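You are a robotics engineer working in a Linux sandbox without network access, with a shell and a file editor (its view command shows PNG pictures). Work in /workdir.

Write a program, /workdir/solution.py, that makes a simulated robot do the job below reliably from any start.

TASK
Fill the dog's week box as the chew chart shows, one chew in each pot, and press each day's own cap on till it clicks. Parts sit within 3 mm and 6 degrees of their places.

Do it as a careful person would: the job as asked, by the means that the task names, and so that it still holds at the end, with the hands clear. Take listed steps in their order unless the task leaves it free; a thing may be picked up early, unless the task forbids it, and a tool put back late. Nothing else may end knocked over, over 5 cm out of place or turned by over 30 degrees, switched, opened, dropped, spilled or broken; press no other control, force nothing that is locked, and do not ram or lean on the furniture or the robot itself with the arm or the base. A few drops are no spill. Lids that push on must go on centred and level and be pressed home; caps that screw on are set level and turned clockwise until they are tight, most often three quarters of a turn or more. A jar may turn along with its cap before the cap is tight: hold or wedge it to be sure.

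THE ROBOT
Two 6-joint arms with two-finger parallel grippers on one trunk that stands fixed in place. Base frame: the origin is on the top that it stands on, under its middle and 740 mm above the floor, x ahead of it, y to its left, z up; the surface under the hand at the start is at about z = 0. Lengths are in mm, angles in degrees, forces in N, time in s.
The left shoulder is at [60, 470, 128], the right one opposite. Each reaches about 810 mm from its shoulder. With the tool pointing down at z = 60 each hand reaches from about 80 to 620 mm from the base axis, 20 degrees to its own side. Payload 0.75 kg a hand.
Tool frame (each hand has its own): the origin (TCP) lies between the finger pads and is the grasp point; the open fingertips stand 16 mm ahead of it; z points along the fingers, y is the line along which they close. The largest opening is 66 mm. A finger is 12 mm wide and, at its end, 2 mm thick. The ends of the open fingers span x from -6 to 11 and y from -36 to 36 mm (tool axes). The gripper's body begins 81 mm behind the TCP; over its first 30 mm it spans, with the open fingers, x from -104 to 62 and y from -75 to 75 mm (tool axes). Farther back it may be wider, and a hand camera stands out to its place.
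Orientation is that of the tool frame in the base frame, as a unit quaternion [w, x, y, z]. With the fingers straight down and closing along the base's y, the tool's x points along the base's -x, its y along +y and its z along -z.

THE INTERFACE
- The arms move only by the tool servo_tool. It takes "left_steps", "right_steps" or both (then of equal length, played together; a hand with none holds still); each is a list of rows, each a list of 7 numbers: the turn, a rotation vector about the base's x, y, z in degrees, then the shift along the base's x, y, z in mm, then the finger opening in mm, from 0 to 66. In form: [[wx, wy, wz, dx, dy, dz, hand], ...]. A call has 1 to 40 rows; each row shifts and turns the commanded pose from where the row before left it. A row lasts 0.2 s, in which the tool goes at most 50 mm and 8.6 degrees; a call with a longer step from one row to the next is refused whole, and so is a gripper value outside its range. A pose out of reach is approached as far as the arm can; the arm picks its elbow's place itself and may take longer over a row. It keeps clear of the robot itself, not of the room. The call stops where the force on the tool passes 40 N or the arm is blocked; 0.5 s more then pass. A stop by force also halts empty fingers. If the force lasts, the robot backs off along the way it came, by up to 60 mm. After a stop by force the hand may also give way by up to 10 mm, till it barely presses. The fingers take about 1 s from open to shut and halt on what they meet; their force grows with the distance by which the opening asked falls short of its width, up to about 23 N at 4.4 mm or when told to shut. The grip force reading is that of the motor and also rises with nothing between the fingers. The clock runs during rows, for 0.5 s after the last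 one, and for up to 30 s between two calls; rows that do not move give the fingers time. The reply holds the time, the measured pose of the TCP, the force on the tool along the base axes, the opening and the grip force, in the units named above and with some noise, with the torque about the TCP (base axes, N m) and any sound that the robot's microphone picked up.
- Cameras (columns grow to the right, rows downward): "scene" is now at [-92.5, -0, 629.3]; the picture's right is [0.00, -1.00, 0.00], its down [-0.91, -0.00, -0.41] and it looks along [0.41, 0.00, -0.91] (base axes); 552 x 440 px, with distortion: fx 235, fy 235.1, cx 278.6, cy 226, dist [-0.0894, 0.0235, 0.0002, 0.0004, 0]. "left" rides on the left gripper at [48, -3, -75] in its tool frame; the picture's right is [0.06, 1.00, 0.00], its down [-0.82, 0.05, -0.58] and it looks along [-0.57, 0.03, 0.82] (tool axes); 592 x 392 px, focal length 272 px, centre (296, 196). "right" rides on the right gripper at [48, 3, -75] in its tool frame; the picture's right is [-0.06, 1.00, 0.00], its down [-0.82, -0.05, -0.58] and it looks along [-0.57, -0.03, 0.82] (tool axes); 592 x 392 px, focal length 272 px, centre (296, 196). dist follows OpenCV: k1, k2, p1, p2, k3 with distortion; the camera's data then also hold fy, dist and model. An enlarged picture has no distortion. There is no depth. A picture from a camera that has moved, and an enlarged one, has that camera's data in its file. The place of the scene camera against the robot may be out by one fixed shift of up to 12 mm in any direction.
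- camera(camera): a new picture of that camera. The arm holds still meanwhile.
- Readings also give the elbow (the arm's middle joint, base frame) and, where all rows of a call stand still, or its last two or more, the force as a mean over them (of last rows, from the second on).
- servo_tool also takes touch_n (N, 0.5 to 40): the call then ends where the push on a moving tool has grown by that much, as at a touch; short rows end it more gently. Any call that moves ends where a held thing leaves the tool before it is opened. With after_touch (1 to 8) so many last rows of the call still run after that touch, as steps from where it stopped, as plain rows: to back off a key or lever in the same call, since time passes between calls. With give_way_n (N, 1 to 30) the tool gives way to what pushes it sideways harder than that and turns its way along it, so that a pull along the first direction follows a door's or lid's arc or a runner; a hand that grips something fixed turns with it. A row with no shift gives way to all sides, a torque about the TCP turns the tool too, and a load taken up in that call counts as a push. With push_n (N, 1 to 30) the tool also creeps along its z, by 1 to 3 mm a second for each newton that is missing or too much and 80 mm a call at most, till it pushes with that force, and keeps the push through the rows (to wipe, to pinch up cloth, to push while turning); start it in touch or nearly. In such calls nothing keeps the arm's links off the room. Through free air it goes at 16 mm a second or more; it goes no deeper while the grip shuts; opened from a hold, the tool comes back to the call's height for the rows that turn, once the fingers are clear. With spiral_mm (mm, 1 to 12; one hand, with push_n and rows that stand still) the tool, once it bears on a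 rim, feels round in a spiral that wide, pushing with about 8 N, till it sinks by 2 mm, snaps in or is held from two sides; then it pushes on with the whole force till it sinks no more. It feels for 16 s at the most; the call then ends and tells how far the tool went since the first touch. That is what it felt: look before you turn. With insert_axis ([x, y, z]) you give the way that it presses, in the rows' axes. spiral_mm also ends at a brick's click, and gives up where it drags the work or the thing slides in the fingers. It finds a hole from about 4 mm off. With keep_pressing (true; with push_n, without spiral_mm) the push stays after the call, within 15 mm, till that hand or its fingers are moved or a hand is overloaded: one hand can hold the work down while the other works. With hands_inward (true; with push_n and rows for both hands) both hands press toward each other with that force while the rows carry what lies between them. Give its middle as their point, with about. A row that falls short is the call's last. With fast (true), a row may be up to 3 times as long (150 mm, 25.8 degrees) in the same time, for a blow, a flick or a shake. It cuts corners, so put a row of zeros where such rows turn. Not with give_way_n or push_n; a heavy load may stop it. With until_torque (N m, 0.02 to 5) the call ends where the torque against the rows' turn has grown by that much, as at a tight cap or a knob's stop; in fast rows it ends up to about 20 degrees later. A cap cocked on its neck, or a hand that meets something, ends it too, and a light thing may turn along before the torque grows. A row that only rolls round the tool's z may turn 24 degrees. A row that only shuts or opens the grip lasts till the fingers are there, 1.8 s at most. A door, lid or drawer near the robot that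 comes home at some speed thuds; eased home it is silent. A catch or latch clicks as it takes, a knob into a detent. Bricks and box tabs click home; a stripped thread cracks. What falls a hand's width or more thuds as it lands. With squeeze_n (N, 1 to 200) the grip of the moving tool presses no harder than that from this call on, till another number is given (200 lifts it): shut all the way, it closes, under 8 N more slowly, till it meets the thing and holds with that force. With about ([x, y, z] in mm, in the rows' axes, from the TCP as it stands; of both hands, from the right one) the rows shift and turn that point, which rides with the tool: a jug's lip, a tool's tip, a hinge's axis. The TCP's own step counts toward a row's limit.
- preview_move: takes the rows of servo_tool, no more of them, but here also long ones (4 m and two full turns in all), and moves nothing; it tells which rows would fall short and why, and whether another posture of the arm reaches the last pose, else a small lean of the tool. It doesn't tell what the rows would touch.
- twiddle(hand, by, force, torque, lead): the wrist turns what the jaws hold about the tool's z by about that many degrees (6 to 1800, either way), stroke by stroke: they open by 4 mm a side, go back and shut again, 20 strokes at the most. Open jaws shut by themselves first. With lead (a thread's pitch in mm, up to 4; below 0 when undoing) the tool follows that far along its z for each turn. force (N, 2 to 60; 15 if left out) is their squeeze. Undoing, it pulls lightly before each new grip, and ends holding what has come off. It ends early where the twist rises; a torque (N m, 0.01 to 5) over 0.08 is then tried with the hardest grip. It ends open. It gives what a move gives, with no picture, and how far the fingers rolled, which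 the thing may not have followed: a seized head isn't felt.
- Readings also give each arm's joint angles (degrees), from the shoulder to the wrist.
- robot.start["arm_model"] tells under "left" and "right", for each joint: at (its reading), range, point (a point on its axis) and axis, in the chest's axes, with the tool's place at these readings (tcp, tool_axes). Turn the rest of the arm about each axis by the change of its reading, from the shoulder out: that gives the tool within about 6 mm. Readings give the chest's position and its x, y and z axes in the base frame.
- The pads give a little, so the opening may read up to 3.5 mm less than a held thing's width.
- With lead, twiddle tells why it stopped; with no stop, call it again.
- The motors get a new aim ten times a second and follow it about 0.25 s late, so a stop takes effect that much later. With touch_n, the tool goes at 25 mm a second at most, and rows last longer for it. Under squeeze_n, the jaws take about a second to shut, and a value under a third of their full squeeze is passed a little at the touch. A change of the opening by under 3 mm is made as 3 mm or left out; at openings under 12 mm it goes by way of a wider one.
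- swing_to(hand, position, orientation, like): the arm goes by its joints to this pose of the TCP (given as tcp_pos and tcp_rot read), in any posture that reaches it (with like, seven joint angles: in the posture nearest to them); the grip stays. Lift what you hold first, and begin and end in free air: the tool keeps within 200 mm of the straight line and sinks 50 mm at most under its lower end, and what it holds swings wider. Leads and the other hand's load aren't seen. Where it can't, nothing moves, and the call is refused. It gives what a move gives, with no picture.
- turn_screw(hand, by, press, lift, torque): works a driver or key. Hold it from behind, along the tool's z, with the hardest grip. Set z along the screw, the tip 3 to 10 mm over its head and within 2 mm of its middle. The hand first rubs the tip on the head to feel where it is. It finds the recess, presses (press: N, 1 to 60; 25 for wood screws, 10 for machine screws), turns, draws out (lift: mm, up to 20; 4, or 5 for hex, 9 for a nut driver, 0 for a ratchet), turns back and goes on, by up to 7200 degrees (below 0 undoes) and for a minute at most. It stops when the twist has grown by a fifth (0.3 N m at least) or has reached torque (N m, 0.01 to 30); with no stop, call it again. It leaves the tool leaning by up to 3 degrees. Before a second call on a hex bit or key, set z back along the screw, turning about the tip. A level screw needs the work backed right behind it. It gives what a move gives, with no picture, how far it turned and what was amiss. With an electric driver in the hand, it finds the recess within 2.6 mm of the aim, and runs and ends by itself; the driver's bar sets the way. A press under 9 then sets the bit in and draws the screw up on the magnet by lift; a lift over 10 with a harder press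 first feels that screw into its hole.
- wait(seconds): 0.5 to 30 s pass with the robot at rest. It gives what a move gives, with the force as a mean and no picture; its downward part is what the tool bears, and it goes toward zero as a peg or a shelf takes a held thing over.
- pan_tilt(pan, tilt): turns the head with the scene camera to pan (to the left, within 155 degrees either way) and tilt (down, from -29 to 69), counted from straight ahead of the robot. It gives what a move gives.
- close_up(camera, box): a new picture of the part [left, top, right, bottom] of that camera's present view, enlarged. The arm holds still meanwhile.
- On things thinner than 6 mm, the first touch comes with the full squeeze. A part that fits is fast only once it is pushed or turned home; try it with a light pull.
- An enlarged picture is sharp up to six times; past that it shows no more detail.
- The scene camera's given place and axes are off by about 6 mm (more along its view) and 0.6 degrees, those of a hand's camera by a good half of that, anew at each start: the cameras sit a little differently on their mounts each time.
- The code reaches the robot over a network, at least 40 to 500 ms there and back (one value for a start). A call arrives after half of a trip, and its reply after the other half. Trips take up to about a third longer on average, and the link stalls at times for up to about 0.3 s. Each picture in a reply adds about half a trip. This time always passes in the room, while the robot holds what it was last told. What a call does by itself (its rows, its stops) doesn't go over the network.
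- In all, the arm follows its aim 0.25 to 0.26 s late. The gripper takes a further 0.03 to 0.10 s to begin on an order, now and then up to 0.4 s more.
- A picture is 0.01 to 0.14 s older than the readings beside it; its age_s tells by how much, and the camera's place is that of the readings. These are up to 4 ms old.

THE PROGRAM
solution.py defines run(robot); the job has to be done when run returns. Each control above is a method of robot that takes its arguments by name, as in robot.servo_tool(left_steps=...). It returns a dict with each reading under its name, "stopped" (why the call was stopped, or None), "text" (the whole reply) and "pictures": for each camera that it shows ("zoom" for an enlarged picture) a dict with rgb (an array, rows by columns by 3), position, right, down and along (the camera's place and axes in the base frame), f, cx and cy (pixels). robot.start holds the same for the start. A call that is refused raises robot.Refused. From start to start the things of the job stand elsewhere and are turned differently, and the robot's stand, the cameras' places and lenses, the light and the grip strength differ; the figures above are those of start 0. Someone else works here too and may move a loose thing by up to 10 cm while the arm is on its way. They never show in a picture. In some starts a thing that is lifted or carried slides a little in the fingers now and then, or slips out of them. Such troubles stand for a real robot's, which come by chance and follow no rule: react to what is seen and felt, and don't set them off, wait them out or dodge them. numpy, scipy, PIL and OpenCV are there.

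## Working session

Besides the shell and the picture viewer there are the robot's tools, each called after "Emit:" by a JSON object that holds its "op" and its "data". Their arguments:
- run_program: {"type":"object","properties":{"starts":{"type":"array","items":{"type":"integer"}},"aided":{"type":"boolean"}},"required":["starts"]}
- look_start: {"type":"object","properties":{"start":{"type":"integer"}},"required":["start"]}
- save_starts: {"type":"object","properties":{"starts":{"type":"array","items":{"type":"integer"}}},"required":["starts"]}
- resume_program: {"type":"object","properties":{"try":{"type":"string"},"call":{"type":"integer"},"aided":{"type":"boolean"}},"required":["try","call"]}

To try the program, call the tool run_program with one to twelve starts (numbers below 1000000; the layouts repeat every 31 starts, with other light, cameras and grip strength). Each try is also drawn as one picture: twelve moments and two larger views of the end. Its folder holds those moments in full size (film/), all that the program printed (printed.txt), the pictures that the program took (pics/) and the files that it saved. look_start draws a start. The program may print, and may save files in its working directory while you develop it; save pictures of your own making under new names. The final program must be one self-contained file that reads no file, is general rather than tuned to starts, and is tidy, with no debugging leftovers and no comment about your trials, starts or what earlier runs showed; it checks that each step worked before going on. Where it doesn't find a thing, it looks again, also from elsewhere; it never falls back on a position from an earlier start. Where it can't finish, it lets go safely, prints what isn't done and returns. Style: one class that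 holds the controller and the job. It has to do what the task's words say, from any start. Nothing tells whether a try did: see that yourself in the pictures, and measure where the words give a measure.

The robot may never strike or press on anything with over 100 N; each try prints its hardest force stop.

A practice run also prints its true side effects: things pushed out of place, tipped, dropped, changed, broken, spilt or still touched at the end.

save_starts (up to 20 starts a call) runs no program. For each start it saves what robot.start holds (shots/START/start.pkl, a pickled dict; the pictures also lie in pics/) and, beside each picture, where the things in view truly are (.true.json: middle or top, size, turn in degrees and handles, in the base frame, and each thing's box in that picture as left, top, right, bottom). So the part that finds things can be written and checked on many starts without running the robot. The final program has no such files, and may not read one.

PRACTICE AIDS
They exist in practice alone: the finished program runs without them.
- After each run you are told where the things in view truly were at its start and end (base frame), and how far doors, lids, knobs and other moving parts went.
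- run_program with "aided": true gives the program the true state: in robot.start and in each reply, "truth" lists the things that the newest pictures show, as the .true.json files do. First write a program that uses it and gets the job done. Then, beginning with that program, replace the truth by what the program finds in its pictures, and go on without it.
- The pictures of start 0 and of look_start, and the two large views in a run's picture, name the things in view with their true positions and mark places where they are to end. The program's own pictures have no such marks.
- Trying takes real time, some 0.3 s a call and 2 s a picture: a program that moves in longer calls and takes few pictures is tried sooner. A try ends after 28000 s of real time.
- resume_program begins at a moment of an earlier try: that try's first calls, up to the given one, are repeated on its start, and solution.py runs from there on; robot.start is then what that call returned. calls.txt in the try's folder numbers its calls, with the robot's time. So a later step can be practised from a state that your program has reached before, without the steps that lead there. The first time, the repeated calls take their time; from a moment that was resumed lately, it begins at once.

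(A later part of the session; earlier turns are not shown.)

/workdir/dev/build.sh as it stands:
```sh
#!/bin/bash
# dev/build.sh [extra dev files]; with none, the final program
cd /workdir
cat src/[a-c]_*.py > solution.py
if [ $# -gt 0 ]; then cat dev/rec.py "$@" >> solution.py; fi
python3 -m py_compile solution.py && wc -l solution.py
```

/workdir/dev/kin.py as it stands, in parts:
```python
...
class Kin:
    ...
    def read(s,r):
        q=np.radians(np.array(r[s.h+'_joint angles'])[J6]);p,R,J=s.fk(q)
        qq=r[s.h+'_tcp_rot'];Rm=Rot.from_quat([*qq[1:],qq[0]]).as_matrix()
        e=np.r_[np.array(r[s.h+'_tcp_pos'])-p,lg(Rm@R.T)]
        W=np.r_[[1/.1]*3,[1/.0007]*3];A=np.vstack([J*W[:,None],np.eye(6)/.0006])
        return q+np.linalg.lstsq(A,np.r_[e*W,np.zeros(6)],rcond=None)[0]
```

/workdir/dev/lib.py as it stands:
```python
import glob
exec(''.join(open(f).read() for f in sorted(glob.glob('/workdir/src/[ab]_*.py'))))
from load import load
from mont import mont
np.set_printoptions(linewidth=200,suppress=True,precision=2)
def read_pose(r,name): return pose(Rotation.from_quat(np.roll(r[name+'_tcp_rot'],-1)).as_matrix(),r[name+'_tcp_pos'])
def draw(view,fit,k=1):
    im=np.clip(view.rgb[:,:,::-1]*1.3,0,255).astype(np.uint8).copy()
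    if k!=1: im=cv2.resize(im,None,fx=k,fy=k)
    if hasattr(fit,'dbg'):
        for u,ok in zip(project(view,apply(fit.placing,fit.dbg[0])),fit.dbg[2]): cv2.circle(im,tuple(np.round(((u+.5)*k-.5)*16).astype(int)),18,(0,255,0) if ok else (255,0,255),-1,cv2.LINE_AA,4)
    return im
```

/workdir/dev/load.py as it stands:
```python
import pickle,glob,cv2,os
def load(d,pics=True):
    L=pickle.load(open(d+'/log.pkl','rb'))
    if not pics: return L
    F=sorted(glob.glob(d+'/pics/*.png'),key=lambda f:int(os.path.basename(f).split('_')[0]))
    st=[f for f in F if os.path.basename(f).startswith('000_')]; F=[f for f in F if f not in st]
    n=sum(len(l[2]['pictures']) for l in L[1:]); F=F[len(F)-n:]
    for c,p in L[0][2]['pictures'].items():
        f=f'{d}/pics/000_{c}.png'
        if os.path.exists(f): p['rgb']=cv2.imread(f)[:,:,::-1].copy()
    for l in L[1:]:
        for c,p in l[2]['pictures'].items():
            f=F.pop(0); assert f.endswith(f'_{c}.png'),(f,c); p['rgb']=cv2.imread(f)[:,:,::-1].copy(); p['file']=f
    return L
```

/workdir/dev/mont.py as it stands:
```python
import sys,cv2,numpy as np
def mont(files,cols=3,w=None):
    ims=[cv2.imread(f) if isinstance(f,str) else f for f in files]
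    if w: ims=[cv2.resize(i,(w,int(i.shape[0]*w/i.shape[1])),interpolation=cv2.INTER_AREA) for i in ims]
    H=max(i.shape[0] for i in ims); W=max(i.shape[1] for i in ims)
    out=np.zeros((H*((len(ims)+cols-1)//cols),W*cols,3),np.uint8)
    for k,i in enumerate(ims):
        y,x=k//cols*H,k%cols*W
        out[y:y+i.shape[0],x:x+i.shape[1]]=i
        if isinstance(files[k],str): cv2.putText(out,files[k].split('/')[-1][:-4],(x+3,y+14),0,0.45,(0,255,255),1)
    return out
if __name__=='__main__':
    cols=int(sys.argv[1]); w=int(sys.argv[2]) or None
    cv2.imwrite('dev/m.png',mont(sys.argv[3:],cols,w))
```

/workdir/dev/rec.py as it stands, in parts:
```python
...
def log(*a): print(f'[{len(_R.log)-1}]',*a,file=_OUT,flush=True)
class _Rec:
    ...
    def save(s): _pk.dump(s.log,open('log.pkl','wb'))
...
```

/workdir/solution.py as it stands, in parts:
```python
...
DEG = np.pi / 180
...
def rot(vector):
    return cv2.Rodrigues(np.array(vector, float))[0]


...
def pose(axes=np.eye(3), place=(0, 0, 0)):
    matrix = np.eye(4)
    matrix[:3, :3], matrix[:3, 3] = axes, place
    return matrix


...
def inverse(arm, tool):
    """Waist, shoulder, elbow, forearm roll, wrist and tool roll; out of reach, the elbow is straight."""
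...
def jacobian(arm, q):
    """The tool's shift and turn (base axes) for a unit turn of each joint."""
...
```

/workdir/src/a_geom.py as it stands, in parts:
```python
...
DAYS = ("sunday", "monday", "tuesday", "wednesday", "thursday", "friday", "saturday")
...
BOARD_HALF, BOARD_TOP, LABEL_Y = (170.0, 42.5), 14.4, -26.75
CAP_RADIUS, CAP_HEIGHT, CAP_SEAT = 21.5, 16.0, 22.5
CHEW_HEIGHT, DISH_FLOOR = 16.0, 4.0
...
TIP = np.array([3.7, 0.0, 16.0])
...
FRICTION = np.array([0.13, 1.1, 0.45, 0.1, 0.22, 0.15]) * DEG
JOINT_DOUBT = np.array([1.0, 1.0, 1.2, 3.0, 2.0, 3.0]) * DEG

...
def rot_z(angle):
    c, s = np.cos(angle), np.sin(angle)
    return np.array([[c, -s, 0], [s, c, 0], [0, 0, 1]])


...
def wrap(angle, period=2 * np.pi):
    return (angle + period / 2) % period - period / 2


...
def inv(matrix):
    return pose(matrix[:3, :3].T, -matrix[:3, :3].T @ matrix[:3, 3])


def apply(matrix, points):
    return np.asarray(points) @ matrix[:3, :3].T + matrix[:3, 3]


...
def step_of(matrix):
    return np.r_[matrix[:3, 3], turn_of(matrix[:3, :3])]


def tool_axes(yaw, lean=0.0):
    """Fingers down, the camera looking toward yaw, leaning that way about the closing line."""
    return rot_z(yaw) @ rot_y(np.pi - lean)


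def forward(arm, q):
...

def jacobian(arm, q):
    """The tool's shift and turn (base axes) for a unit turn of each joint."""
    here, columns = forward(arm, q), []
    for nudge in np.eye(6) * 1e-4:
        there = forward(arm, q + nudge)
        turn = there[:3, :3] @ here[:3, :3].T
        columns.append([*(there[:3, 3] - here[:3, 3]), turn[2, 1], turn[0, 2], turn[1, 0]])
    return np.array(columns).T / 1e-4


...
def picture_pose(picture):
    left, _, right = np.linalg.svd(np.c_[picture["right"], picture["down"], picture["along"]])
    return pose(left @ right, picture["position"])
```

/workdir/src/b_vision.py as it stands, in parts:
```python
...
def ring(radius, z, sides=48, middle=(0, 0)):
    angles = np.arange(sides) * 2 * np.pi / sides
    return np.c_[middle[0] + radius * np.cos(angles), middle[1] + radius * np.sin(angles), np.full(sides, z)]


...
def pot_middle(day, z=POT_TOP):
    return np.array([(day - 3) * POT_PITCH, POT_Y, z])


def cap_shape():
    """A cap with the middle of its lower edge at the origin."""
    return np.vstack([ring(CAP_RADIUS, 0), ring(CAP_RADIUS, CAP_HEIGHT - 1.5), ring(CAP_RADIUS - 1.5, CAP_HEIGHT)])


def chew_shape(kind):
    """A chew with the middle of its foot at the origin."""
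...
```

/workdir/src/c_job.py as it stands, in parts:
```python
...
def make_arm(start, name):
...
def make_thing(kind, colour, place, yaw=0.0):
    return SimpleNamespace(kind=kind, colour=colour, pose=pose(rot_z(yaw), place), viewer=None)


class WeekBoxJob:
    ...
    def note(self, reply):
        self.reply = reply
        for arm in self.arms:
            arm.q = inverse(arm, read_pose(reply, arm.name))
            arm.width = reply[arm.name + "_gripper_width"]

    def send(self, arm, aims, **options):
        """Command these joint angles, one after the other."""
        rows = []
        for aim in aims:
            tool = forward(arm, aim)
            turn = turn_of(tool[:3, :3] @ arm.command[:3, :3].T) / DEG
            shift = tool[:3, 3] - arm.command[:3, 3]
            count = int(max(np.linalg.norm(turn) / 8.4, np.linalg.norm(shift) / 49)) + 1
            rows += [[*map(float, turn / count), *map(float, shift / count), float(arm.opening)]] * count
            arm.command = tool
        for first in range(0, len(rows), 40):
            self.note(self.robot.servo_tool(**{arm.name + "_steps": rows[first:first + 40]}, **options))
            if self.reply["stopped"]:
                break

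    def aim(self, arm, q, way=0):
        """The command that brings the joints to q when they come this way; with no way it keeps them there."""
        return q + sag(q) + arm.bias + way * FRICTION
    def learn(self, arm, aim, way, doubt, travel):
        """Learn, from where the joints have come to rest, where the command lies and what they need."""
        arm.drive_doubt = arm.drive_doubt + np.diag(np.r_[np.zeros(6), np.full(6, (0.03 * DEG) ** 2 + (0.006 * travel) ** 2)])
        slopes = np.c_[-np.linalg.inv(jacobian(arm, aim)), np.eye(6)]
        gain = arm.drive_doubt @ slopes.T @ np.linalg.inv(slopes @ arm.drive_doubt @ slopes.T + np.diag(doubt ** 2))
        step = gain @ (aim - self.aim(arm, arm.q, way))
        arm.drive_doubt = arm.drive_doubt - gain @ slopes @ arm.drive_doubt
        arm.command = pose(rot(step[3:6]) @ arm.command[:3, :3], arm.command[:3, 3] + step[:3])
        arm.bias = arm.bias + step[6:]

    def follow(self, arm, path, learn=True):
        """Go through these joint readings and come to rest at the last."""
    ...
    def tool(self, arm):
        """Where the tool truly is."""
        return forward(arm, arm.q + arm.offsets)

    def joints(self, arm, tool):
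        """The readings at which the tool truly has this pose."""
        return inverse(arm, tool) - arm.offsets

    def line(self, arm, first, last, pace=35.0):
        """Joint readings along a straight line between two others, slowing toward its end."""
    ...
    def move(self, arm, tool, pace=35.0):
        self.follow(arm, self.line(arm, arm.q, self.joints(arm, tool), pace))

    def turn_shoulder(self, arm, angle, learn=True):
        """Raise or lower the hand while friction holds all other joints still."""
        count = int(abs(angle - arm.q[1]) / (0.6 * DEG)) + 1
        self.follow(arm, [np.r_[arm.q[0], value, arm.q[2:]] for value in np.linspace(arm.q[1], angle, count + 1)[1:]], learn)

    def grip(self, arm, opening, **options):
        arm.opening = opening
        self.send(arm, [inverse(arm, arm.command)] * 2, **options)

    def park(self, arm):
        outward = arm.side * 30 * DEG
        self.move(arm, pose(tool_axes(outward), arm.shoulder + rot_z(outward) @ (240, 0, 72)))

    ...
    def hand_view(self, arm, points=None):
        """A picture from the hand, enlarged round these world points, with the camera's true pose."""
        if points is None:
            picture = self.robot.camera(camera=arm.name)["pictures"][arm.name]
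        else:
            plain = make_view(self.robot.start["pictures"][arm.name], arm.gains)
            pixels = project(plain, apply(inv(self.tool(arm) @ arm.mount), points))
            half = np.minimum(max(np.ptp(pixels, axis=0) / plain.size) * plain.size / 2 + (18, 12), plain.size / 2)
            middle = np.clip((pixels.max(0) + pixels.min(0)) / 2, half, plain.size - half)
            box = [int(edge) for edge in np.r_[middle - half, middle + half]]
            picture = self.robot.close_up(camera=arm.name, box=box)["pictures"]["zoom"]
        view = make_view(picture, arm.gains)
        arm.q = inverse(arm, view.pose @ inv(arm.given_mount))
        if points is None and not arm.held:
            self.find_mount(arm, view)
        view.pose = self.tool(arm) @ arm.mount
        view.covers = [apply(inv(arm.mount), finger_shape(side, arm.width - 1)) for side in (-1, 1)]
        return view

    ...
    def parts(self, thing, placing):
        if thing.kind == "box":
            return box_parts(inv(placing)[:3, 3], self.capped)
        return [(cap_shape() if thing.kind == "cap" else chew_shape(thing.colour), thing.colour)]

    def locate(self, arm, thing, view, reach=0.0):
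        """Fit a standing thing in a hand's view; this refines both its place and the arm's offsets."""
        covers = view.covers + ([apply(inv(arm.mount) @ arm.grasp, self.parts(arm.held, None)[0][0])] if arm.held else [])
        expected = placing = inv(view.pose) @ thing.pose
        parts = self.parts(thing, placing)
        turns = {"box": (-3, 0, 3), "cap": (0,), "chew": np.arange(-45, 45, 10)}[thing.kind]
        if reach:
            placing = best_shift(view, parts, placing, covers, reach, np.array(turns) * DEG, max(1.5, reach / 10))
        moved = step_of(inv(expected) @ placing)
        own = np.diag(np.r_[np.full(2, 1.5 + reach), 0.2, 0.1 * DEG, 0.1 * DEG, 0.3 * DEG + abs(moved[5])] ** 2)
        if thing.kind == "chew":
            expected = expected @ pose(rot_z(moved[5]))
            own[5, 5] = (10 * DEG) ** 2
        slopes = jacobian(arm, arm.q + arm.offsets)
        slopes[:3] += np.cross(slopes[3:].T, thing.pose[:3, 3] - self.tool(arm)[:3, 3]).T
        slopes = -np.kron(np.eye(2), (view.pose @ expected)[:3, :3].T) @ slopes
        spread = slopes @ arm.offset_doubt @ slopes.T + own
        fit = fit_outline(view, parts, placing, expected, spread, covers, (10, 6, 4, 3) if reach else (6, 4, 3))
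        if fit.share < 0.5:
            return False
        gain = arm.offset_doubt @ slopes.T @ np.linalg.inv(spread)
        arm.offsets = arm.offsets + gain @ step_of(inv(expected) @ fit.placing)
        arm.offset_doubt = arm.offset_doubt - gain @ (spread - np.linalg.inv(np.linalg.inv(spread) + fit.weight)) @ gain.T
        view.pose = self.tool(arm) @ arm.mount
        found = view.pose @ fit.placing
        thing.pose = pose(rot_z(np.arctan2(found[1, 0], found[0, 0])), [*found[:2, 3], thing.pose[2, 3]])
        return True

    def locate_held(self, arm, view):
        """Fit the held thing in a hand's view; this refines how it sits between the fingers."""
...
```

```bash
cd /workdir
cat > dev/t_k.py <<'EOF'
from lib import *
exec(open('src/c_job.py').read())
L=load('runs/008_start0',False);a=make_arm({**L[0][2],'pictures':pickle.load(open('shots/0/start.pkl','rb'))['pictures']} if (pickle:=__import__('pickle')) else 0,'right')
print([k for k in L[47][2] if 'left' not in k and 'right' not in k],L[47][2].get('heard'))
c=a.command
for i,(n,k,r,t) in enumerate(L[:52]):
    if n=='servo_tool' and 'right_steps' in k:
        for row in k['right_steps']: c=pose(rot(np.array(row[:3])*DEG)@c[:3,:3],c[:3,3]+row[3:6])
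        q=inverse(a,read_pose(r,'right'));u=inverse(a,c);J=jacobian(a,q);tau=J.T@np.r_[np.array(r['right_force'])/1000,r['right_ft_torque']]
        if i>12: print(i,'q',q/DEG,'lead',(u-q)/DEG,'tau',tau,'F',r['right_force'])
EOF
python3 dev/t_k.py; python3 dev/mont.py 3 592 runs/008_start0/fit_00{15,24,27,33,40}_*.jpg runs/008_start0/fit_0056_*.jpg
```

```text
['stopped', 'text', 'time_s', 'chest position', 'chest axes', 'head pan, tilt', 'heard', 'truth', 'pictures'] snap
13 q [ 23.09  12.14 113.66   1.68  50.21  -1.14] lead [ 0.49 -0.2  -0.48 -0.51 -0.56  0.74] tau [-0.43  0.83  0.41 -0.1  -0.11  0.07] F [1.2, -0.7, -2.7]
16 q [ 23.4   12.08 113.68   1.72  50.47  -1.22] lead [ 0.52 -0.09 -0.55 -0.58 -0.74  0.81] tau [-0.06  0.91  1.19 -0.09  0.12  0.  ] F [-1.4, -0.8, -3.2]
17 q [ 23.49  12.12 113.38   1.67  50.62  -0.96] lead [ 0.42 -0.29 -0.39 -0.49 -0.75  0.48] tau [-0.58  1.09  0.49 -0.2  -0.32  0.03] F [1.7, -1.1, -4.1]
18 q [ 23.54  17.95 113.32   1.86  50.56  -0.98] lead [ 0.45 -0.2  -0.49 -0.7  -0.5   0.74] tau [ 0.03  0.94  0.87 -0.01 -0.1   0.03] F [-0.9, -0.2, -3.5]
19 q [ 23.56  18.   113.34   2.    50.46  -1.17] lead [ 0.48 -0.17 -0.58 -0.66 -0.46  0.9 ] tau [ 0.15  0.5   0.32  0.03 -0.17 -0.04] F [-0.2, 0.3, -2.1]
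21 q [ 23.56  18.03 113.25   1.85  50.54  -1.19] lead [ 0.49 -0.19 -0.5  -0.51 -0.54  0.92] tau [ 0.41 -0.02  0.5   0.17  0.12  0.02] F [-2.2, 0.5, -0.1]
22 q [ 23.56  10.37 113.24   1.89  50.49  -1.13] lead [ 0.5   0.14 -0.41 -0.57 -0.55  0.68] tau [ 0.1   0.22  0.86 -0.08  0.31 -0.06] F [-2.1, -0.8, -0.7]
23 q [ 25.08   9.04 109.44   1.48  63.11   0.97] lead [ 0.25  0.12 -0.28 -0.35 -0.5   0.43] tau [0.15 0.29 0.96 0.   0.24 0.01] F [-2.4, -0.6, -1.4]
25 q [ 67.33  15.35 102.11   1.91  65.07 -25.22] lead [ 0.28 -0.49 -0.24 -0.62 -0.92  0.5 ] tau [ 0.01  0.54  0.42 -0.1   0.17 -0.02] F [0.1, 0.1, -1.0]
28 q [ 66.37  16.3  105.22   3.91  58.27 -27.39] lead [ 0.18 -0.41 -0.49 -0.51 -0.68  0.41] tau [ 0.1   0.96  0.64  0.01 -0.06 -0.03] F [-0.1, 0.3, -2.9]
30 q [ 66.36  16.29 105.28   3.92  58.23 -27.4 ] lead [ 0.31 -0.15 -0.57 -0.61 -0.58  0.59] tau [0.1  0.85 1.86 0.05 0.57 0.02] F [-1.9, -3.7, -2.5]
32 q [ 66.33  16.35 105.15   4.    58.51 -27.47] lead [ 0.37 -0.22 -0.51 -0.71 -0.86  0.66] tau [-0.15  0.45  0.11 -0.15 -0.02 -0.02] F [0.8, 0.6, -1.0]
34 q [ 66.34  16.31 105.08   4.03  58.73 -27.54] lead [ 0.4  -0.16 -0.61 -0.71 -0.92  0.78] tau [-0.26  0.83  1.29 -0.28  0.59 -0.01] F [0.0, -2.2, -1.5]
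36 q [ 66.42  16.26 104.32   3.91  58.95 -27.2 ] lead [ 0.36 -0.13 -0.12 -0.56 -0.8   0.45] tau [-0.18 -0.12 -0.29 -0.01 -0.11  0.01] F [0.7, 0.4, 0.3]
38 q [ 66.55  16.28 104.66   3.64  59.28 -26.85] lead [ 0.25 -0.19 -0.46 -0.42 -0.9   0.29] tau [ 0.09  0.99  2.3  -0.02  0.77 -0.02] F [-2.2, -4.8, -2.8]
39 q [ 66.49  18.49 104.55   3.6   59.4  -27.27] lead [ 0.37 -0.57 -0.36 -0.5  -0.86  0.86] tau [ 0.09  1.28  0.64 -0.1  -0.38 -0.04] F [0.1, 0.7, -4.5]
41 q [ 66.63  18.93 104.59   3.25  59.02 -26.8 ] lead [ 0.38  0.84 -0.49 -0.28 -0.99  0.19] tau [-0.46 -0.73  2.29 -0.21  1.87  0.05] F [-2.2, -8.8, 4.3]
43 q [ 66.59  19.04 104.53   3.32  58.84 -27.22] lead [ 0.42  1.15 -0.12 -0.33 -1.55  0.55] tau [-0.36 -3.49 -0.65 -0.25  1.55  0.03] F [-1.1, -5.5, 12.5]
45 q [ 66.61  18.98 104.74   3.36  58.44 -27.56] lead [ 0.41  1.62 -0.02 -0.34 -1.89  0.84] tau [ 0.08 -6.21 -2.27 -0.01  1.94 -0.03] F [-2.4, -5.9, 21.1]
47 q [ 66.61  19.07 105.09   3.42  57.74 -27.53] lead [ 0.4   2.15  0.41 -0.4  -1.38  0.8 ] tau [-0.55 -7.17 -4.04 -0.21  1.06 -0.03] F [0.5, -3.5, 22.6]
49 q [ 66.47  20.18 106.28   3.41  56.33 -28.01] lead [ 0.55  2.43  1.08 -0.39  0.04  1.28] tau [-0.74 -8.1  -9.49 -0.29 -2.16 -0.1 ] F [7.0, 10.7, 21.1]
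51 q [ 66.5   20.51 106.91   3.47  56.08 -27.56] lead [ 0.52  3.49  2.31 -0.45  0.29  0.83] tau [ 0.09 -0.98 -0.56  0.17  0.06  0.03] F [-0.5, -0.2, 2.9]
```

View /workdir/dev/m.png

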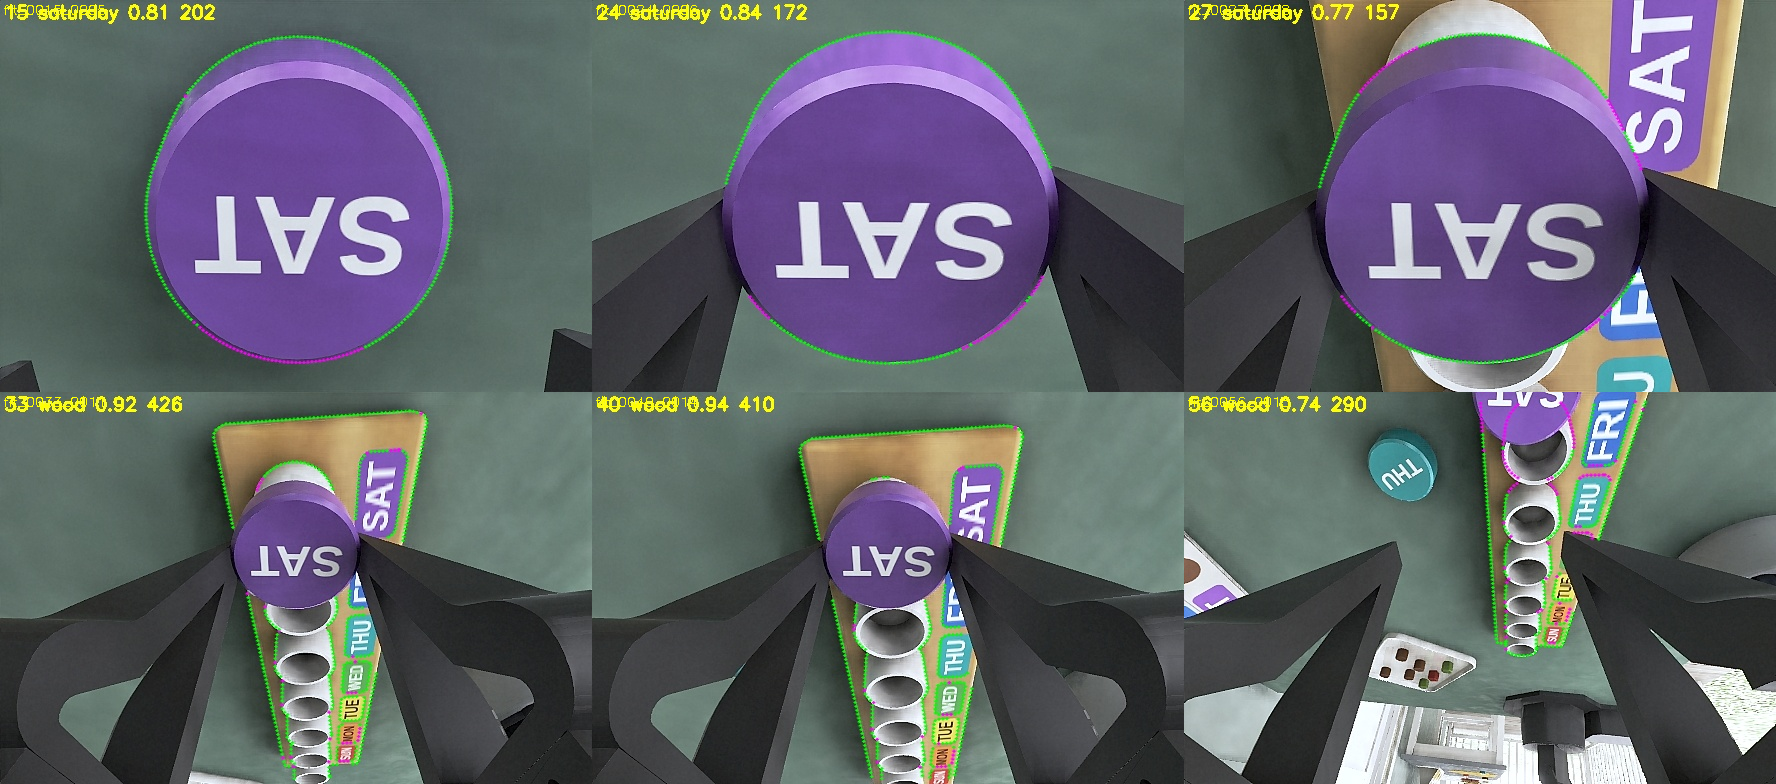

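```bash
cd /workdir && cat > dev/t_k.py <<'EOF'
from lib import *
import pickle
exec(open('src/c_job.py').read())
L=load('runs/008_start0',False);L[0][2]['pictures']['right']['rgb']=pickle.load(open('shots/0/start.pkl','rb'))['pictures']['right']['rgb'];a=make_arm(L[0][2],'right')
np.set_printoptions(precision=2)
for i,(n,k,r,t) in enumerate(L[:44]):
    if i<24: continue
    if n=='servo_tool': T=read_pose(r,'right');print(i,'read',inverse(a,T)/DEG,T[:3,3],r['right_joint angles'])
    else:
        p=list(r['pictures'].values())[0];T=picture_pose(p)@inv(a.given_mount);print(i,'pic ',inverse(a,T)/DEG,T[:3,3],*(['%.4f'%x for x in p['along']]))
print(L[0][2]['arm_model']['right']['at'],L[0][2]['right_joint angles'],inverse(a,read_pose(L[0][2],'right'))/DEG)
EOF
python3 dev/t_k.py
```

```text
24 pic  [ 25.12   9.13 109.36   1.54  63.16   1.  ] [ 335.53 -335.56   87.28] 0.5122 0.2046 -0.8341
25 read [ 67.33  15.35 102.11   1.91  65.07 -25.22] [ 184.9 -155.4   85.1] [67.4, 4.1, 0.0, 113.4, 1.9, 65.1, -25.2]
26 pic  [ 67.56  15.63 101.84   1.77  65.17 -24.95] [ 184.42 -154.07   84.72] -0.0186 0.5502 -0.8348
27 pic  [ 67.56  15.63 101.84   1.78  65.16 -24.95] [ 184.42 -154.06   84.72] -0.0186 0.5503 -0.8348
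28 read [ 66.37  16.3  105.22   3.91  58.27 -27.39] [ 186.7 -151.5   65.3] [66.4, 5.1, 0.0, 116.4, 3.9, 58.3, -27.5]
29 pic  [ 66.54  16.57 104.92   3.84  58.4  -27.24] [ 186.37 -150.19   65.01] -0.0246 0.5969 -0.8020
30 read [ 66.36  16.29 105.28   3.92  58.23 -27.4 ] [ 186.7 -151.7   65.1] [66.4, 5.1, 0.0, 116.4, 3.9, 58.3, -27.4]
31 pic  [ 66.53  16.57 104.96   3.82  58.4  -27.23] [ 186.38 -150.43   64.88] -0.0245 0.5964 -0.8023
32 read [ 66.33  16.35 105.15   4.    58.51 -27.47] [ 186.5 -151.9   65.3] [66.4, 5.1, 0.0, 116.4, 3.9, 58.5, -27.5]
33 pic  [ 66.54  16.58 104.92   3.85  58.56 -27.2 ] [ 186.1  -150.67   64.98] -0.0253 0.5948 -0.8035
34 read [ 66.34  16.31 105.08   4.03  58.73 -27.54] [ 186.2 -152.1   65.9] [66.4, 5.1, 0.0, 116.3, 4.0, 58.8, -27.5]
35 pic  [ 66.58  16.56 104.77   3.88  58.91 -27.18] [ 185.63 -150.77   65.75] -0.0272 0.5927 -0.8050
36 read [ 66.42  16.26 104.32   3.91  58.95 -27.2 ] [ 187.6 -148.4   69.6] [66.4, 5.1, 0.0, 115.5, 3.9, 59.0, -27.3]
37 pic  [ 66.65  16.52 104.04   3.76  59.13 -27.  ] [ 187.06 -147.28   69.25] -0.0225 0.5991 -0.8003
38 read [ 66.55  16.28 104.66   3.64  59.28 -26.85] [ 186.3 -151.4   67.9] [66.6, 5.1, 0.0, 115.9, 3.6, 59.3, -26.9]
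39 read [ 66.49  18.49 104.55   3.6   59.4  -27.27] [ 185.8 -153.7   55.2] [66.5, 7.3, 0.0, 115.8, 3.6, 59.4, -27.3]
40 pic  [ 66.7   18.72 104.27   3.48  59.5  -27.  ] [ 185.39 -152.37   54.99] -0.0376 0.5611 -0.8268
41 read [ 66.63  18.93 104.59   3.25  59.02 -26.8 ] [ 186.2 -153.4   52.3] [66.6, 7.8, 0.0, 115.8, 3.3, 59.1, -26.9]
42 pic  [ 66.81  19.25 104.28   3.21  59.16 -26.69] [ 185.74 -152.05   51.74] -0.0347 0.5570 -0.8298
43 read [ 66.59  19.04 104.53   3.32  58.84 -27.22] [ 186.6 -152.6   51.9] [66.6, 7.8, 0.0, 115.8, 3.3, 58.8, -27.3]
[53.99, 27.84, 0.0, 52.82, 0.08, 100.24, 53.89] [54.0, 27.8, 0.0, 52.8, 0.1, 100.2, 53.9] [ 54.    39.07  41.59   0.06 100.22  53.89]
```

```bash
cd /workdir && python3 - <<'EOF'
s=open('src/a_geom.py').read()
s=s.replace('21.5, 16.0, 22.5','21.5, 16.0, 28.0')
s=s.replace('''JOINT_DOUBT =''','''STIFFNESS = np.array([100, 280, 420, 25, 60, 20]) * 1000.0
JOINT_DOUBT =''')
open('src/a_geom.py','w').write(s)
s=open('src/c_job.py').read()
s=s.replace('''        arm.q = inverse(arm, view.pose @ inv(arm.given_mount))
''','')
s=s.replace('''            if self.reply["stopped"]:
                break
''','''            if self.reply["stopped"]:
                arm.command = forward(arm, arm.q)
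                arm.drive_doubt = arm.drive_doubt + np.diag(np.r_[np.full(3, 4), np.full(3, DEG), np.zeros(6)] ** 2)
                break
''')
s=s.replace('''    def grip(self''','''    def push(self, arm, point, force):
        """Press straight down with this force at a point of the tool."""
        torques = point_slopes(arm, arm.q + arm.offsets, point)[2] * -force
        aim = self.aim(arm, arm.q, np.tanh(torques / STIFFNESS / FRICTION * 4))
        first = inverse(arm, arm.command)
        self.send(arm, [first + share * (aim + torques / STIFFNESS - first) for share in (0.33, 0.67, 1, 1, 1)])

    def grip(self''')
s=s.replace('''        slopes = jacobian(arm, arm.q + arm.offsets)
        slopes[:3] += np.cross(slopes[3:].T, thing.pose[:3, 3] - self.tool(arm)[:3, 3]).T
''','''        slopes = point_slopes(arm, arm.q + arm.offsets, apply(inv(self.tool(arm)), thing.pose[:3, 3]))
''')
s=s.replace('np.c_[-np.linalg.inv(jacobian(arm, aim)), np.eye(6)]','np.c_[-np.linalg.inv(point_slopes(arm, aim)), np.eye(6)]')
open('src/c_job.py','w').write(s)
s=open('src/a_geom.py').read()
s=s.replace('''def jacobian(arm, q):
    """The tool's shift and turn (base axes) for a unit turn of each joint."""''','''def point_slopes(arm, q, point=(0, 0, 0)):
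    """The shift of a point of the tool and the tool's turn (base axes) for a unit turn of each joint."""''').replace('*(there[:3, 3] - here[:3, 3]),','*(apply(there, point) - apply(here, point)),')
open('src/a_geom.py','w').write(s)
EOF
cat > dev/exp3.py <<'EOF'

class Exp(WeekBoxJob):
    def look(s,a,t,reach,pts=None):
        ok=s.locate(a,t,s.hand_view(a,pts),reach);log('look',t.kind,t.colour,ok,'share %.2f'%_R.fit.share,t.pose[:3,3],'off',a.offsets/DEG,'mount',a.mount[:3,3]);return ok
    def align(s,a,goal,point,tol=.6,look=None):
        for i in range(5):
            if look: look()
            G=goal();qg=s.joints(a,G);q=a.q.copy();q[1]=qg[1];want=apply(G,point)
            J=point_slopes(a,q+a.offsets,point)[:3];e=want-apply(forward(a,q+a.offsets),point);lat=e-J[:,1]*e[2]/J[2,1];log('align',lat[:2])
            js=[1,3,4] if np.hypot(*lat[:2])<3 else [0,1,2]
            if np.hypot(*lat[:2])<tol or i==4: return q[1]+e[2]/J[2,1]
            q[js]+=np.linalg.solve(J[:,js],e);s.follow(a,[np.r_[q[0],a.q[1],q[2:]]])
    def hover(s,a,goal,h):
        g=s.joints(a,goal);g[1]-=h/np.hypot(*(goal[:3,3]-a.shoulder)[:2]);s.follow(a,s.line(a,a.q,g));log('hover err',(a.q-g)/DEG)
    def lift(s,a,h): s.turn_shoulder(a,a.q[1]-h/np.hypot(*(s.tool(a)[:3,3]-a.shoulder)[:2]))
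    def work(s):
        R=s.robot
        for x in s.arms: s.park(x);s.hand_view(x)
        s.note(R.pan_tilt(pan=0,tilt=58));R.camera(camera='scene');T=dict(R.truth);TT=R.now;B=T['week box'];by=B['yaw']*DEG
        box=make_thing('box','wood',[*B['centre'][:2],0],by)
        def yaw_at(p):
            az=np.arctan2(*(p-a.shoulder)[1::-1]);return by+np.pi*(abs(wrap(by-az))>np.pi/2)
        def ok(X):
            q=inverse(a,X)/DEG;return 28<q[2]<150 and abs(q[5])<165 and 20<q[4]<120 and np.hypot(*X[:2,3])>170 and X[0,3]<400
        def at(p,yaw,z): ax=tool_axes(yaw);return pose(ax,np.r_[p[:2],z]-ax@TIP)
        def inbox(t): b=R.truth['week box'];return apply(inv(pose(rot_z(b['yaw']*DEG),[*b['centre'][:2],0])),t['centre'])-pot_middle(d,8)
        def held():
            v=s.hand_view(a,apply(s.tool(a)@a.grasp,s.parts(a.held,None)[0][0]));s.locate_held(a,v);log('held %.2f'%_R.fit.share,step_of(pose(tool_axes(0))@a.grasp)*[1,1,1,57.3,57.3,57.3])
        def goal(z=36,off=0):
            ax=tool_axes(yaw_at(p));up=ax@a.grasp[:3,2];ax=rot(np.cross(up,[0,0,1]))@ax
            return pose(ax,apply(box.pose,pot_middle(d,z)+off)-ax@a.grasp[:3,3])
        def rel(): X=inv(box.pose)@s.tool(a)@a.grasp;return np.r_[X[:3,3]-pot_middle(d,0),X[:2,2]/DEG]
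        a=s.arms[0];n=0;chews=[t for t in TT if t['name'].endswith(' chew')]
        for d in range(7):
            p=apply(box.pose,pot_middle(d));t=chews[d];c=np.array(t['centre']);az=np.arctan2(*(c-a.shoulder)[1::-1]);kind=t['name'].split()[0]
            if not(ok(at(p,yaw_at(p),90)) and ok(at(c,az,90)) and np.hypot(*(c-a.shoulder)[:2])>200) or n==3: continue
            log('=====',kind,t)
            if n==0: s.move(a,at(p,yaw_at(p),110));s.look(a,box,24);s.move(a,at(p,yaw_at(p),80));s.look(a,box,0)
            ch=make_thing('chew',kind,[*c[:2],4]);a.opening=36
            s.move(a,at(c,az,70));s.look(a,ch,16)
            cy=np.arctan2(ch.pose[1,0],ch.pose[0,0]);yw=az if kind=='joint' else az+wrap(cy-az,(90 if kind=='flea' else 60)*DEG);log('yaw',cy/DEG)
            s.hover(a,at(ch.pose[:3,3],yw,12.5),20);s.look(a,ch,3,apply(ch.pose,chew_shape(kind)*[2,2,1]))
            q1=s.align(a,lambda:at(ch.pose[:3,3],yw,12.5),TIP)
            for i in range(2):
                s.turn_shoulder(a,q1);log('down',apply(inv(ch.pose)@s.tool(a),TIP))
                if abs(a.q[1]-q1)<.15*DEG: break
            s.grip(a,0,squeeze_n=4);log('grip',a.width,s.reply['left_grip_force']);s.grip(a,0);log('grip',a.width,s.reply['left_grip_force'])
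            a.held=ch;a.grasp=inv(s.tool(a))@ch.pose;a.grasp[1,3]=0;log('grasp',step_of(pose(tool_axes(0))@a.grasp)*[1,1,1,57.3,57.3,57.3])
            s.lift(a,40);s.move(a,at(c,yw,70));held();s.move(a,at(p,yaw_at(p),70));s.look(a,box,10);held();log('width',a.width)
            s.hover(a,goal(28),16);q1=s.align(a,lambda:goal(28),a.grasp[:3,3],look=lambda:s.look(a,box,0));s.turn_shoulder(a,q1);log('rel',rel())
            s.grip(a,a.width+6);a.held=None;s.lift(a,25);s.look(a,box,0);s.hand_view(a,apply(box.pose,ring(25,30,8,pot_middle(d))))
            t=min((t for t in R.now if t['name'].endswith('chew')),key=lambda t:np.hypot(*inbox(t)[:2]));log('end',inbox(t),t['tilt']);s.move(a,at(p,yaw_at(p),85));n+=1
        if n: s.park(a)
        a=s.arms[1];n=0
        for d in range(6,-1,-1):
            p=apply(box.pose,pot_middle(d));c=np.array(T[DAYS[d]+' cap']['centre']);az=np.arctan2(*(c-a.shoulder)[1::-1])
            if not(ok(at(p,yaw_at(p),90)) and ok(at(c,az,90)) and np.hypot(*(c-a.shoulder)[:2])>220) or n==4: continue
            log('=====',DAYS[d])
            if n==0: s.move(a,at(p,yaw_at(p),110));s.look(a,box,24);s.move(a,at(p,yaw_at(p),80));s.look(a,box,0)
            cap=make_thing('cap',DAYS[d],[*c[:2],0]);a.opening=66
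            s.move(a,at(c,az,85));s.look(a,cap,24);s.hover(a,at(cap.pose[:3,3],az,4),28);s.look(a,cap,0,apply(cap.pose,cap_shape()))
            q1=s.align(a,lambda:at(cap.pose[:3,3],az,4),TIP,1)
            for i in range(2):
                s.turn_shoulder(a,q1);log('down',apply(inv(cap.pose)@s.tool(a),TIP))
                if abs(a.q[1]-q1)<.15*DEG: break
            s.grip(a,0);log('grip',a.width,s.reply['right_grip_force'])
            a.held=cap;a.grasp=inv(s.tool(a))@cap.pose;a.grasp[1,3]=0
            s.lift(a,40);s.move(a,at(c,az,70));held();p=apply(box.pose,pot_middle(d));s.move(a,at(p,yaw_at(p),70));s.look(a,box,10)
            off=rot_z(np.random.default_rng(d+int(c[0])).uniform(0,6.3))@[[0,2,3,4][n],0,0];log('OFFSET',off)
            s.hover(a,goal(36,off),9);q1=s.align(a,lambda:goal(36,off),a.grasp[:3,3],.5,lambda:s.look(a,box,0));s.turn_shoulder(a,q1+1/500,False);log('rim',rel())
            def ramp(fs,pt,val):
                for f in fs:
                    s.push(a,pt,f);h=s.reply.get('heard');R.camera(camera='right');t=R.truth[DAYS[d]+' cap'];log('push',f,val(),'F',s.reply['right_force'],'true',inbox(t),t['tilt'])
                    if h or s.reply['stopped']: return True
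            snap=ramp((4,8,12,16,20,24) if n==0 else(4,8,10),a.grasp[:3,3],rel)
            s.send(a,[s.aim(a,a.q)]*2);s.grip(a,56);a.held=None;s.capped.add(d);s.lift(a,24);s.look(a,box,0)
            if not snap and R.truth[DAYS[d]+' cap']['tilt']<8:
                s.grip(a,6);G=lambda:at(apply(box.pose,pot_middle(d)),yaw_at(p),46);s.hover(a,G(),8);q1=s.align(a,G,TIP,1);s.turn_shoulder(a,q1,False)
                ramp(range(8,40,4),TIP,lambda:apply(inv(box.pose)@s.tool(a),TIP)-pot_middle(d,0));s.send(a,[s.aim(a,a.q)]*2);s.lift(a,20)
            s.move(a,at(p,yaw_at(p),85));R.camera(camera='right');t=R.truth[DAYS[d]+' cap'];log('end',inbox(t),t['tilt'],R.truth['week box']['centre']);n+=1
def run(robot):
    robot=_Rec(robot)
    try: Exp(robot).work()
    finally: robot.save()
EOF
dev/build.sh dev/exp3.py
```

```text
732 solution.py
```

Emit:
{"op": "run_program", "data": {"starts": [0,19,26], "aided": true}}

```text
start 0: the program ran to its end; ended at 415 s after 254 calls; force stops 0; side effects: none; picture: runs/009_start0/film.png
truly, at the start (base frame, mm): week box middle [163.0, -16.0, 18.0], turned -87.0 degrees; flea chew middle [300.0, 313.0, 12.0], turned -120.0 degrees; joint chew middle [318.0, 270.0, 12.0], turned -95.0 degrees; skin chew middle [326.0, 361.0, 12.0], turned -70.0 degrees; joint chew middle [345.0, 319.0, 12.0], turned -45.0 degrees; joint chew middle [340.0, 233.0, 12.0], turned -20.0 degrees; skin chew middle [271.0, 266.0, 12.0], turned 5.0 degrees; joint chew middle [390.0, 319.0, 12.0], turned 30.0 degrees; sunday cap middle [477.0, -459.0, 8.0], turned -14.0 degrees; monday cap middle [301.0, -234.0, 8.0], turned 150.0 degrees; tuesday cap middle [378.0, -472.0, 8.0], turned 163.0 degrees; wednesday cap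 middle [426.0, -227.0, 8.0], turned -75.0 degrees; thursday cap middle [271.0, -73.0, 8.0], turned 32.0 degrees; friday cap middle [154.0, -282.0, 8.0], turned -75.0 degrees; saturday cap middle [341.0, -341.0, 8.0], turned -69.0 degrees; chew dish middle [331.0, 295.0, 6.0], turned -120.0 degrees
truly, at the end (base frame, mm): week box middle [163.0, -19.0, 18.0], turned -87.0 degrees; flea chew middle [168.0, 120.0, 22.0], turned 136.0 degrees; joint chew middle [167.0, 74.0, 22.0], turned -144.0 degrees; skin chew middle [170.0, 29.0, 22.0], turned -155.0 degrees; joint chew middle [345.0, 319.0, 12.0], turned -45.0 degrees; joint chew middle [340.0, 233.0, 12.0], turned -20.0 degrees; joint chew middle [390.0, 319.0, 12.0], turned 30.0 degrees; sunday cap middle [477.0, -459.0, 8.0], turned -14.0 degrees; monday cap middle [170.0, 74.0, 36.0], turned -161.0 degrees; tuesday cap middle [177.0, 30.0, 40.0], turned -103.0 degrees; wednesday cap middle [426.0, -227.0, 8.0], turned -75.0 degrees; thursday cap middle [177.0, -64.0, 36.0], turned 63.0 degrees; friday cap middle [154.0, -282.0, 8.0], turned -75.0 degrees; saturday cap middle [182.0, -156.0, 36.0], turned -1.0 degrees; chew dish middle [331.0, 295.0, 6.0], turned -120.0 degrees; chew chart middle [600.0, -40.0, 133.0], turned -94.0 degrees

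start 19: the program ran to its end; ended at 351 s after 225 calls; force stops 0; side effects: none; picture: runs/009_start19/film.png
truly, at the start (base frame, mm): week box middle [325.0, 7.0, 18.0], turned -91.0 degrees; flea chew middle [316.0, 376.0, 12.0], turned -116.0 degrees; joint chew middle [337.0, 334.0, 12.0], turned -91.0 degrees; skin chew middle [338.0, 426.0, 12.0], turned -66.0 degrees; joint chew middle [361.0, 385.0, 12.0], turned -41.0 degrees; joint chew middle [361.0, 298.0, 12.0], turned -16.0 degrees; skin chew middle [290.0, 327.0, 12.0], turned 9.0 degrees; joint chew middle [405.0, 388.0, 12.0], turned 34.0 degrees; sunday cap middle [63.0, -167.0, 8.0], turned 133.0 degrees; monday cap middle [367.0, -247.0, 8.0], turned 32.0 degrees; tuesday cap middle [469.0, -295.0, 8.0], turned -7.0 degrees; wednesday cap middle [193.0, 60.0, 8.0], turned -84.0 degrees; thursday cap middle [447.0, -147.0, 8.0], turned 82.0 degrees; friday cap middle [291.0, -290.0, 8.0], turned -50.0 degrees; saturday cap middle [155.0, -107.0, 8.0], turned 90.0 degrees; chew dish middle [349.0, 360.0, 6.0], turned -116.0 degrees
truly, at the end (base frame, mm): week box middle [324.0, 5.0, 18.0], turned -92.0 degrees; flea chew middle [338.0, 147.0, 22.0], turned 141.0 degrees; joint chew middle [338.0, 101.0, 22.0], turned -158.0 degrees; skin chew middle [339.0, 54.0, 22.0], turned -152.0 degrees; joint chew middle [361.0, 385.0, 12.0], turned -41.0 degrees; joint chew middle [361.0, 298.0, 12.0], turned -16.0 degrees; skin chew middle [290.0, 327.0, 12.0], turned 9.0 degrees; joint chew middle [405.0, 388.0, 12.0], turned 34.0 degrees; sunday cap middle [63.0, -167.0, 8.0], turned 133.0 degrees; monday cap middle [367.0, -247.0, 8.0], turned 32.0 degrees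; tuesday cap middle [469.0, -295.0, 8.0], turned -7.0 degrees; wednesday cap middle [336.0, 5.0, 36.0], turned -70.0 degrees; thursday cap middle [447.0, -147.0, 8.0], turned 82.0 degrees; friday cap middle [334.0, -87.0, 36.0], turned 2.0 degrees; saturday cap middle [333.0, -133.0, 36.0], turned 104.0 degrees; chew chart middle [610.0, 69.0, 133.0], turned -95.0 degrees

start 26: the program ran to its end; ended at 407 s after 233 calls; force stops 0; side effects: none; picture: runs/009_start26/film.png
truly, at the start (base frame, mm): week box middle [328.0, -15.0, 18.0], turned 124.0 degrees; flea chew middle [236.0, 278.0, 12.0], turned -86.0 degrees; joint chew middle [275.0, 252.0, 12.0], turned -61.0 degrees; skin chew middle [230.0, 333.0, 12.0], turned -36.0 degrees; joint chew middle [270.0, 308.0, 12.0], turned -11.0 degrees; joint chew middle [313.0, 233.0, 12.0], turned 14.0 degrees; skin chew middle [238.0, 223.0, 12.0], turned 39.0 degrees; joint chew middle [307.0, 333.0, 12.0], turned 64.0 degrees; sunday cap middle [347.0, -274.0, 8.0], turned 91.0 degrees; monday cap middle [296.0, -438.0, 8.0], turned -86.0 degrees; tuesday cap middle [314.0, -352.0, 8.0], turned -81.0 degrees; wednesday cap middle [503.0, -250.0, 8.0], turned -58.0 degrees; thursday cap middle [115.0, -152.0, 8.0], turned 4.0 degrees; friday cap middle [382.0, -427.0, 8.0], turned 40.0 degrees; saturday cap middle [208.0, -385.0, 8.0], turned -150.0 degrees; chew dish middle [272.0, 280.0, 6.0], turned -86.0 degrees
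truly, at the end (base frame, mm): week box middle [328.0, -16.0, 18.0], turned 124.0 degrees; flea chew middle [236.0, 278.0, 12.0], turned -86.0 degrees; joint chew middle [275.0, 252.0, 12.0], turned -61.0 degrees; skin chew middle [230.0, 333.0, 12.0], turned -36.0 degrees; joint chew middle [319.0, -20.0, 22.0], turned -31.0 degrees; joint chew middle [294.0, 17.0, 22.0], turned 1.0 degrees; skin chew middle [266.0, 54.0, 22.0], turned 64.0 degrees; joint chew middle [307.0, 333.0, 12.0], turned 64.0 degrees; sunday cap middle [394.0, -139.0, 40.0], turned 178.0 degrees; monday cap middle [368.0, -97.0, 48.0], turned 28.0 degrees; tuesday cap middle [344.0, -61.0, 36.0], turned 18.0 degrees; wednesday cap middle [503.0, -250.0, 8.0], turned -58.0 degrees; thursday cap middle [292.0, 15.0, 36.0], turned 47.0 degrees; friday cap middle [382.0, -427.0, 8.0], turned 40.0 degrees; saturday cap middle [208.0, -385.0, 8.0], turned -150.0 degrees; chew chart middle [606.0, 16.0, 133.0], turned -83.0 degrees
```

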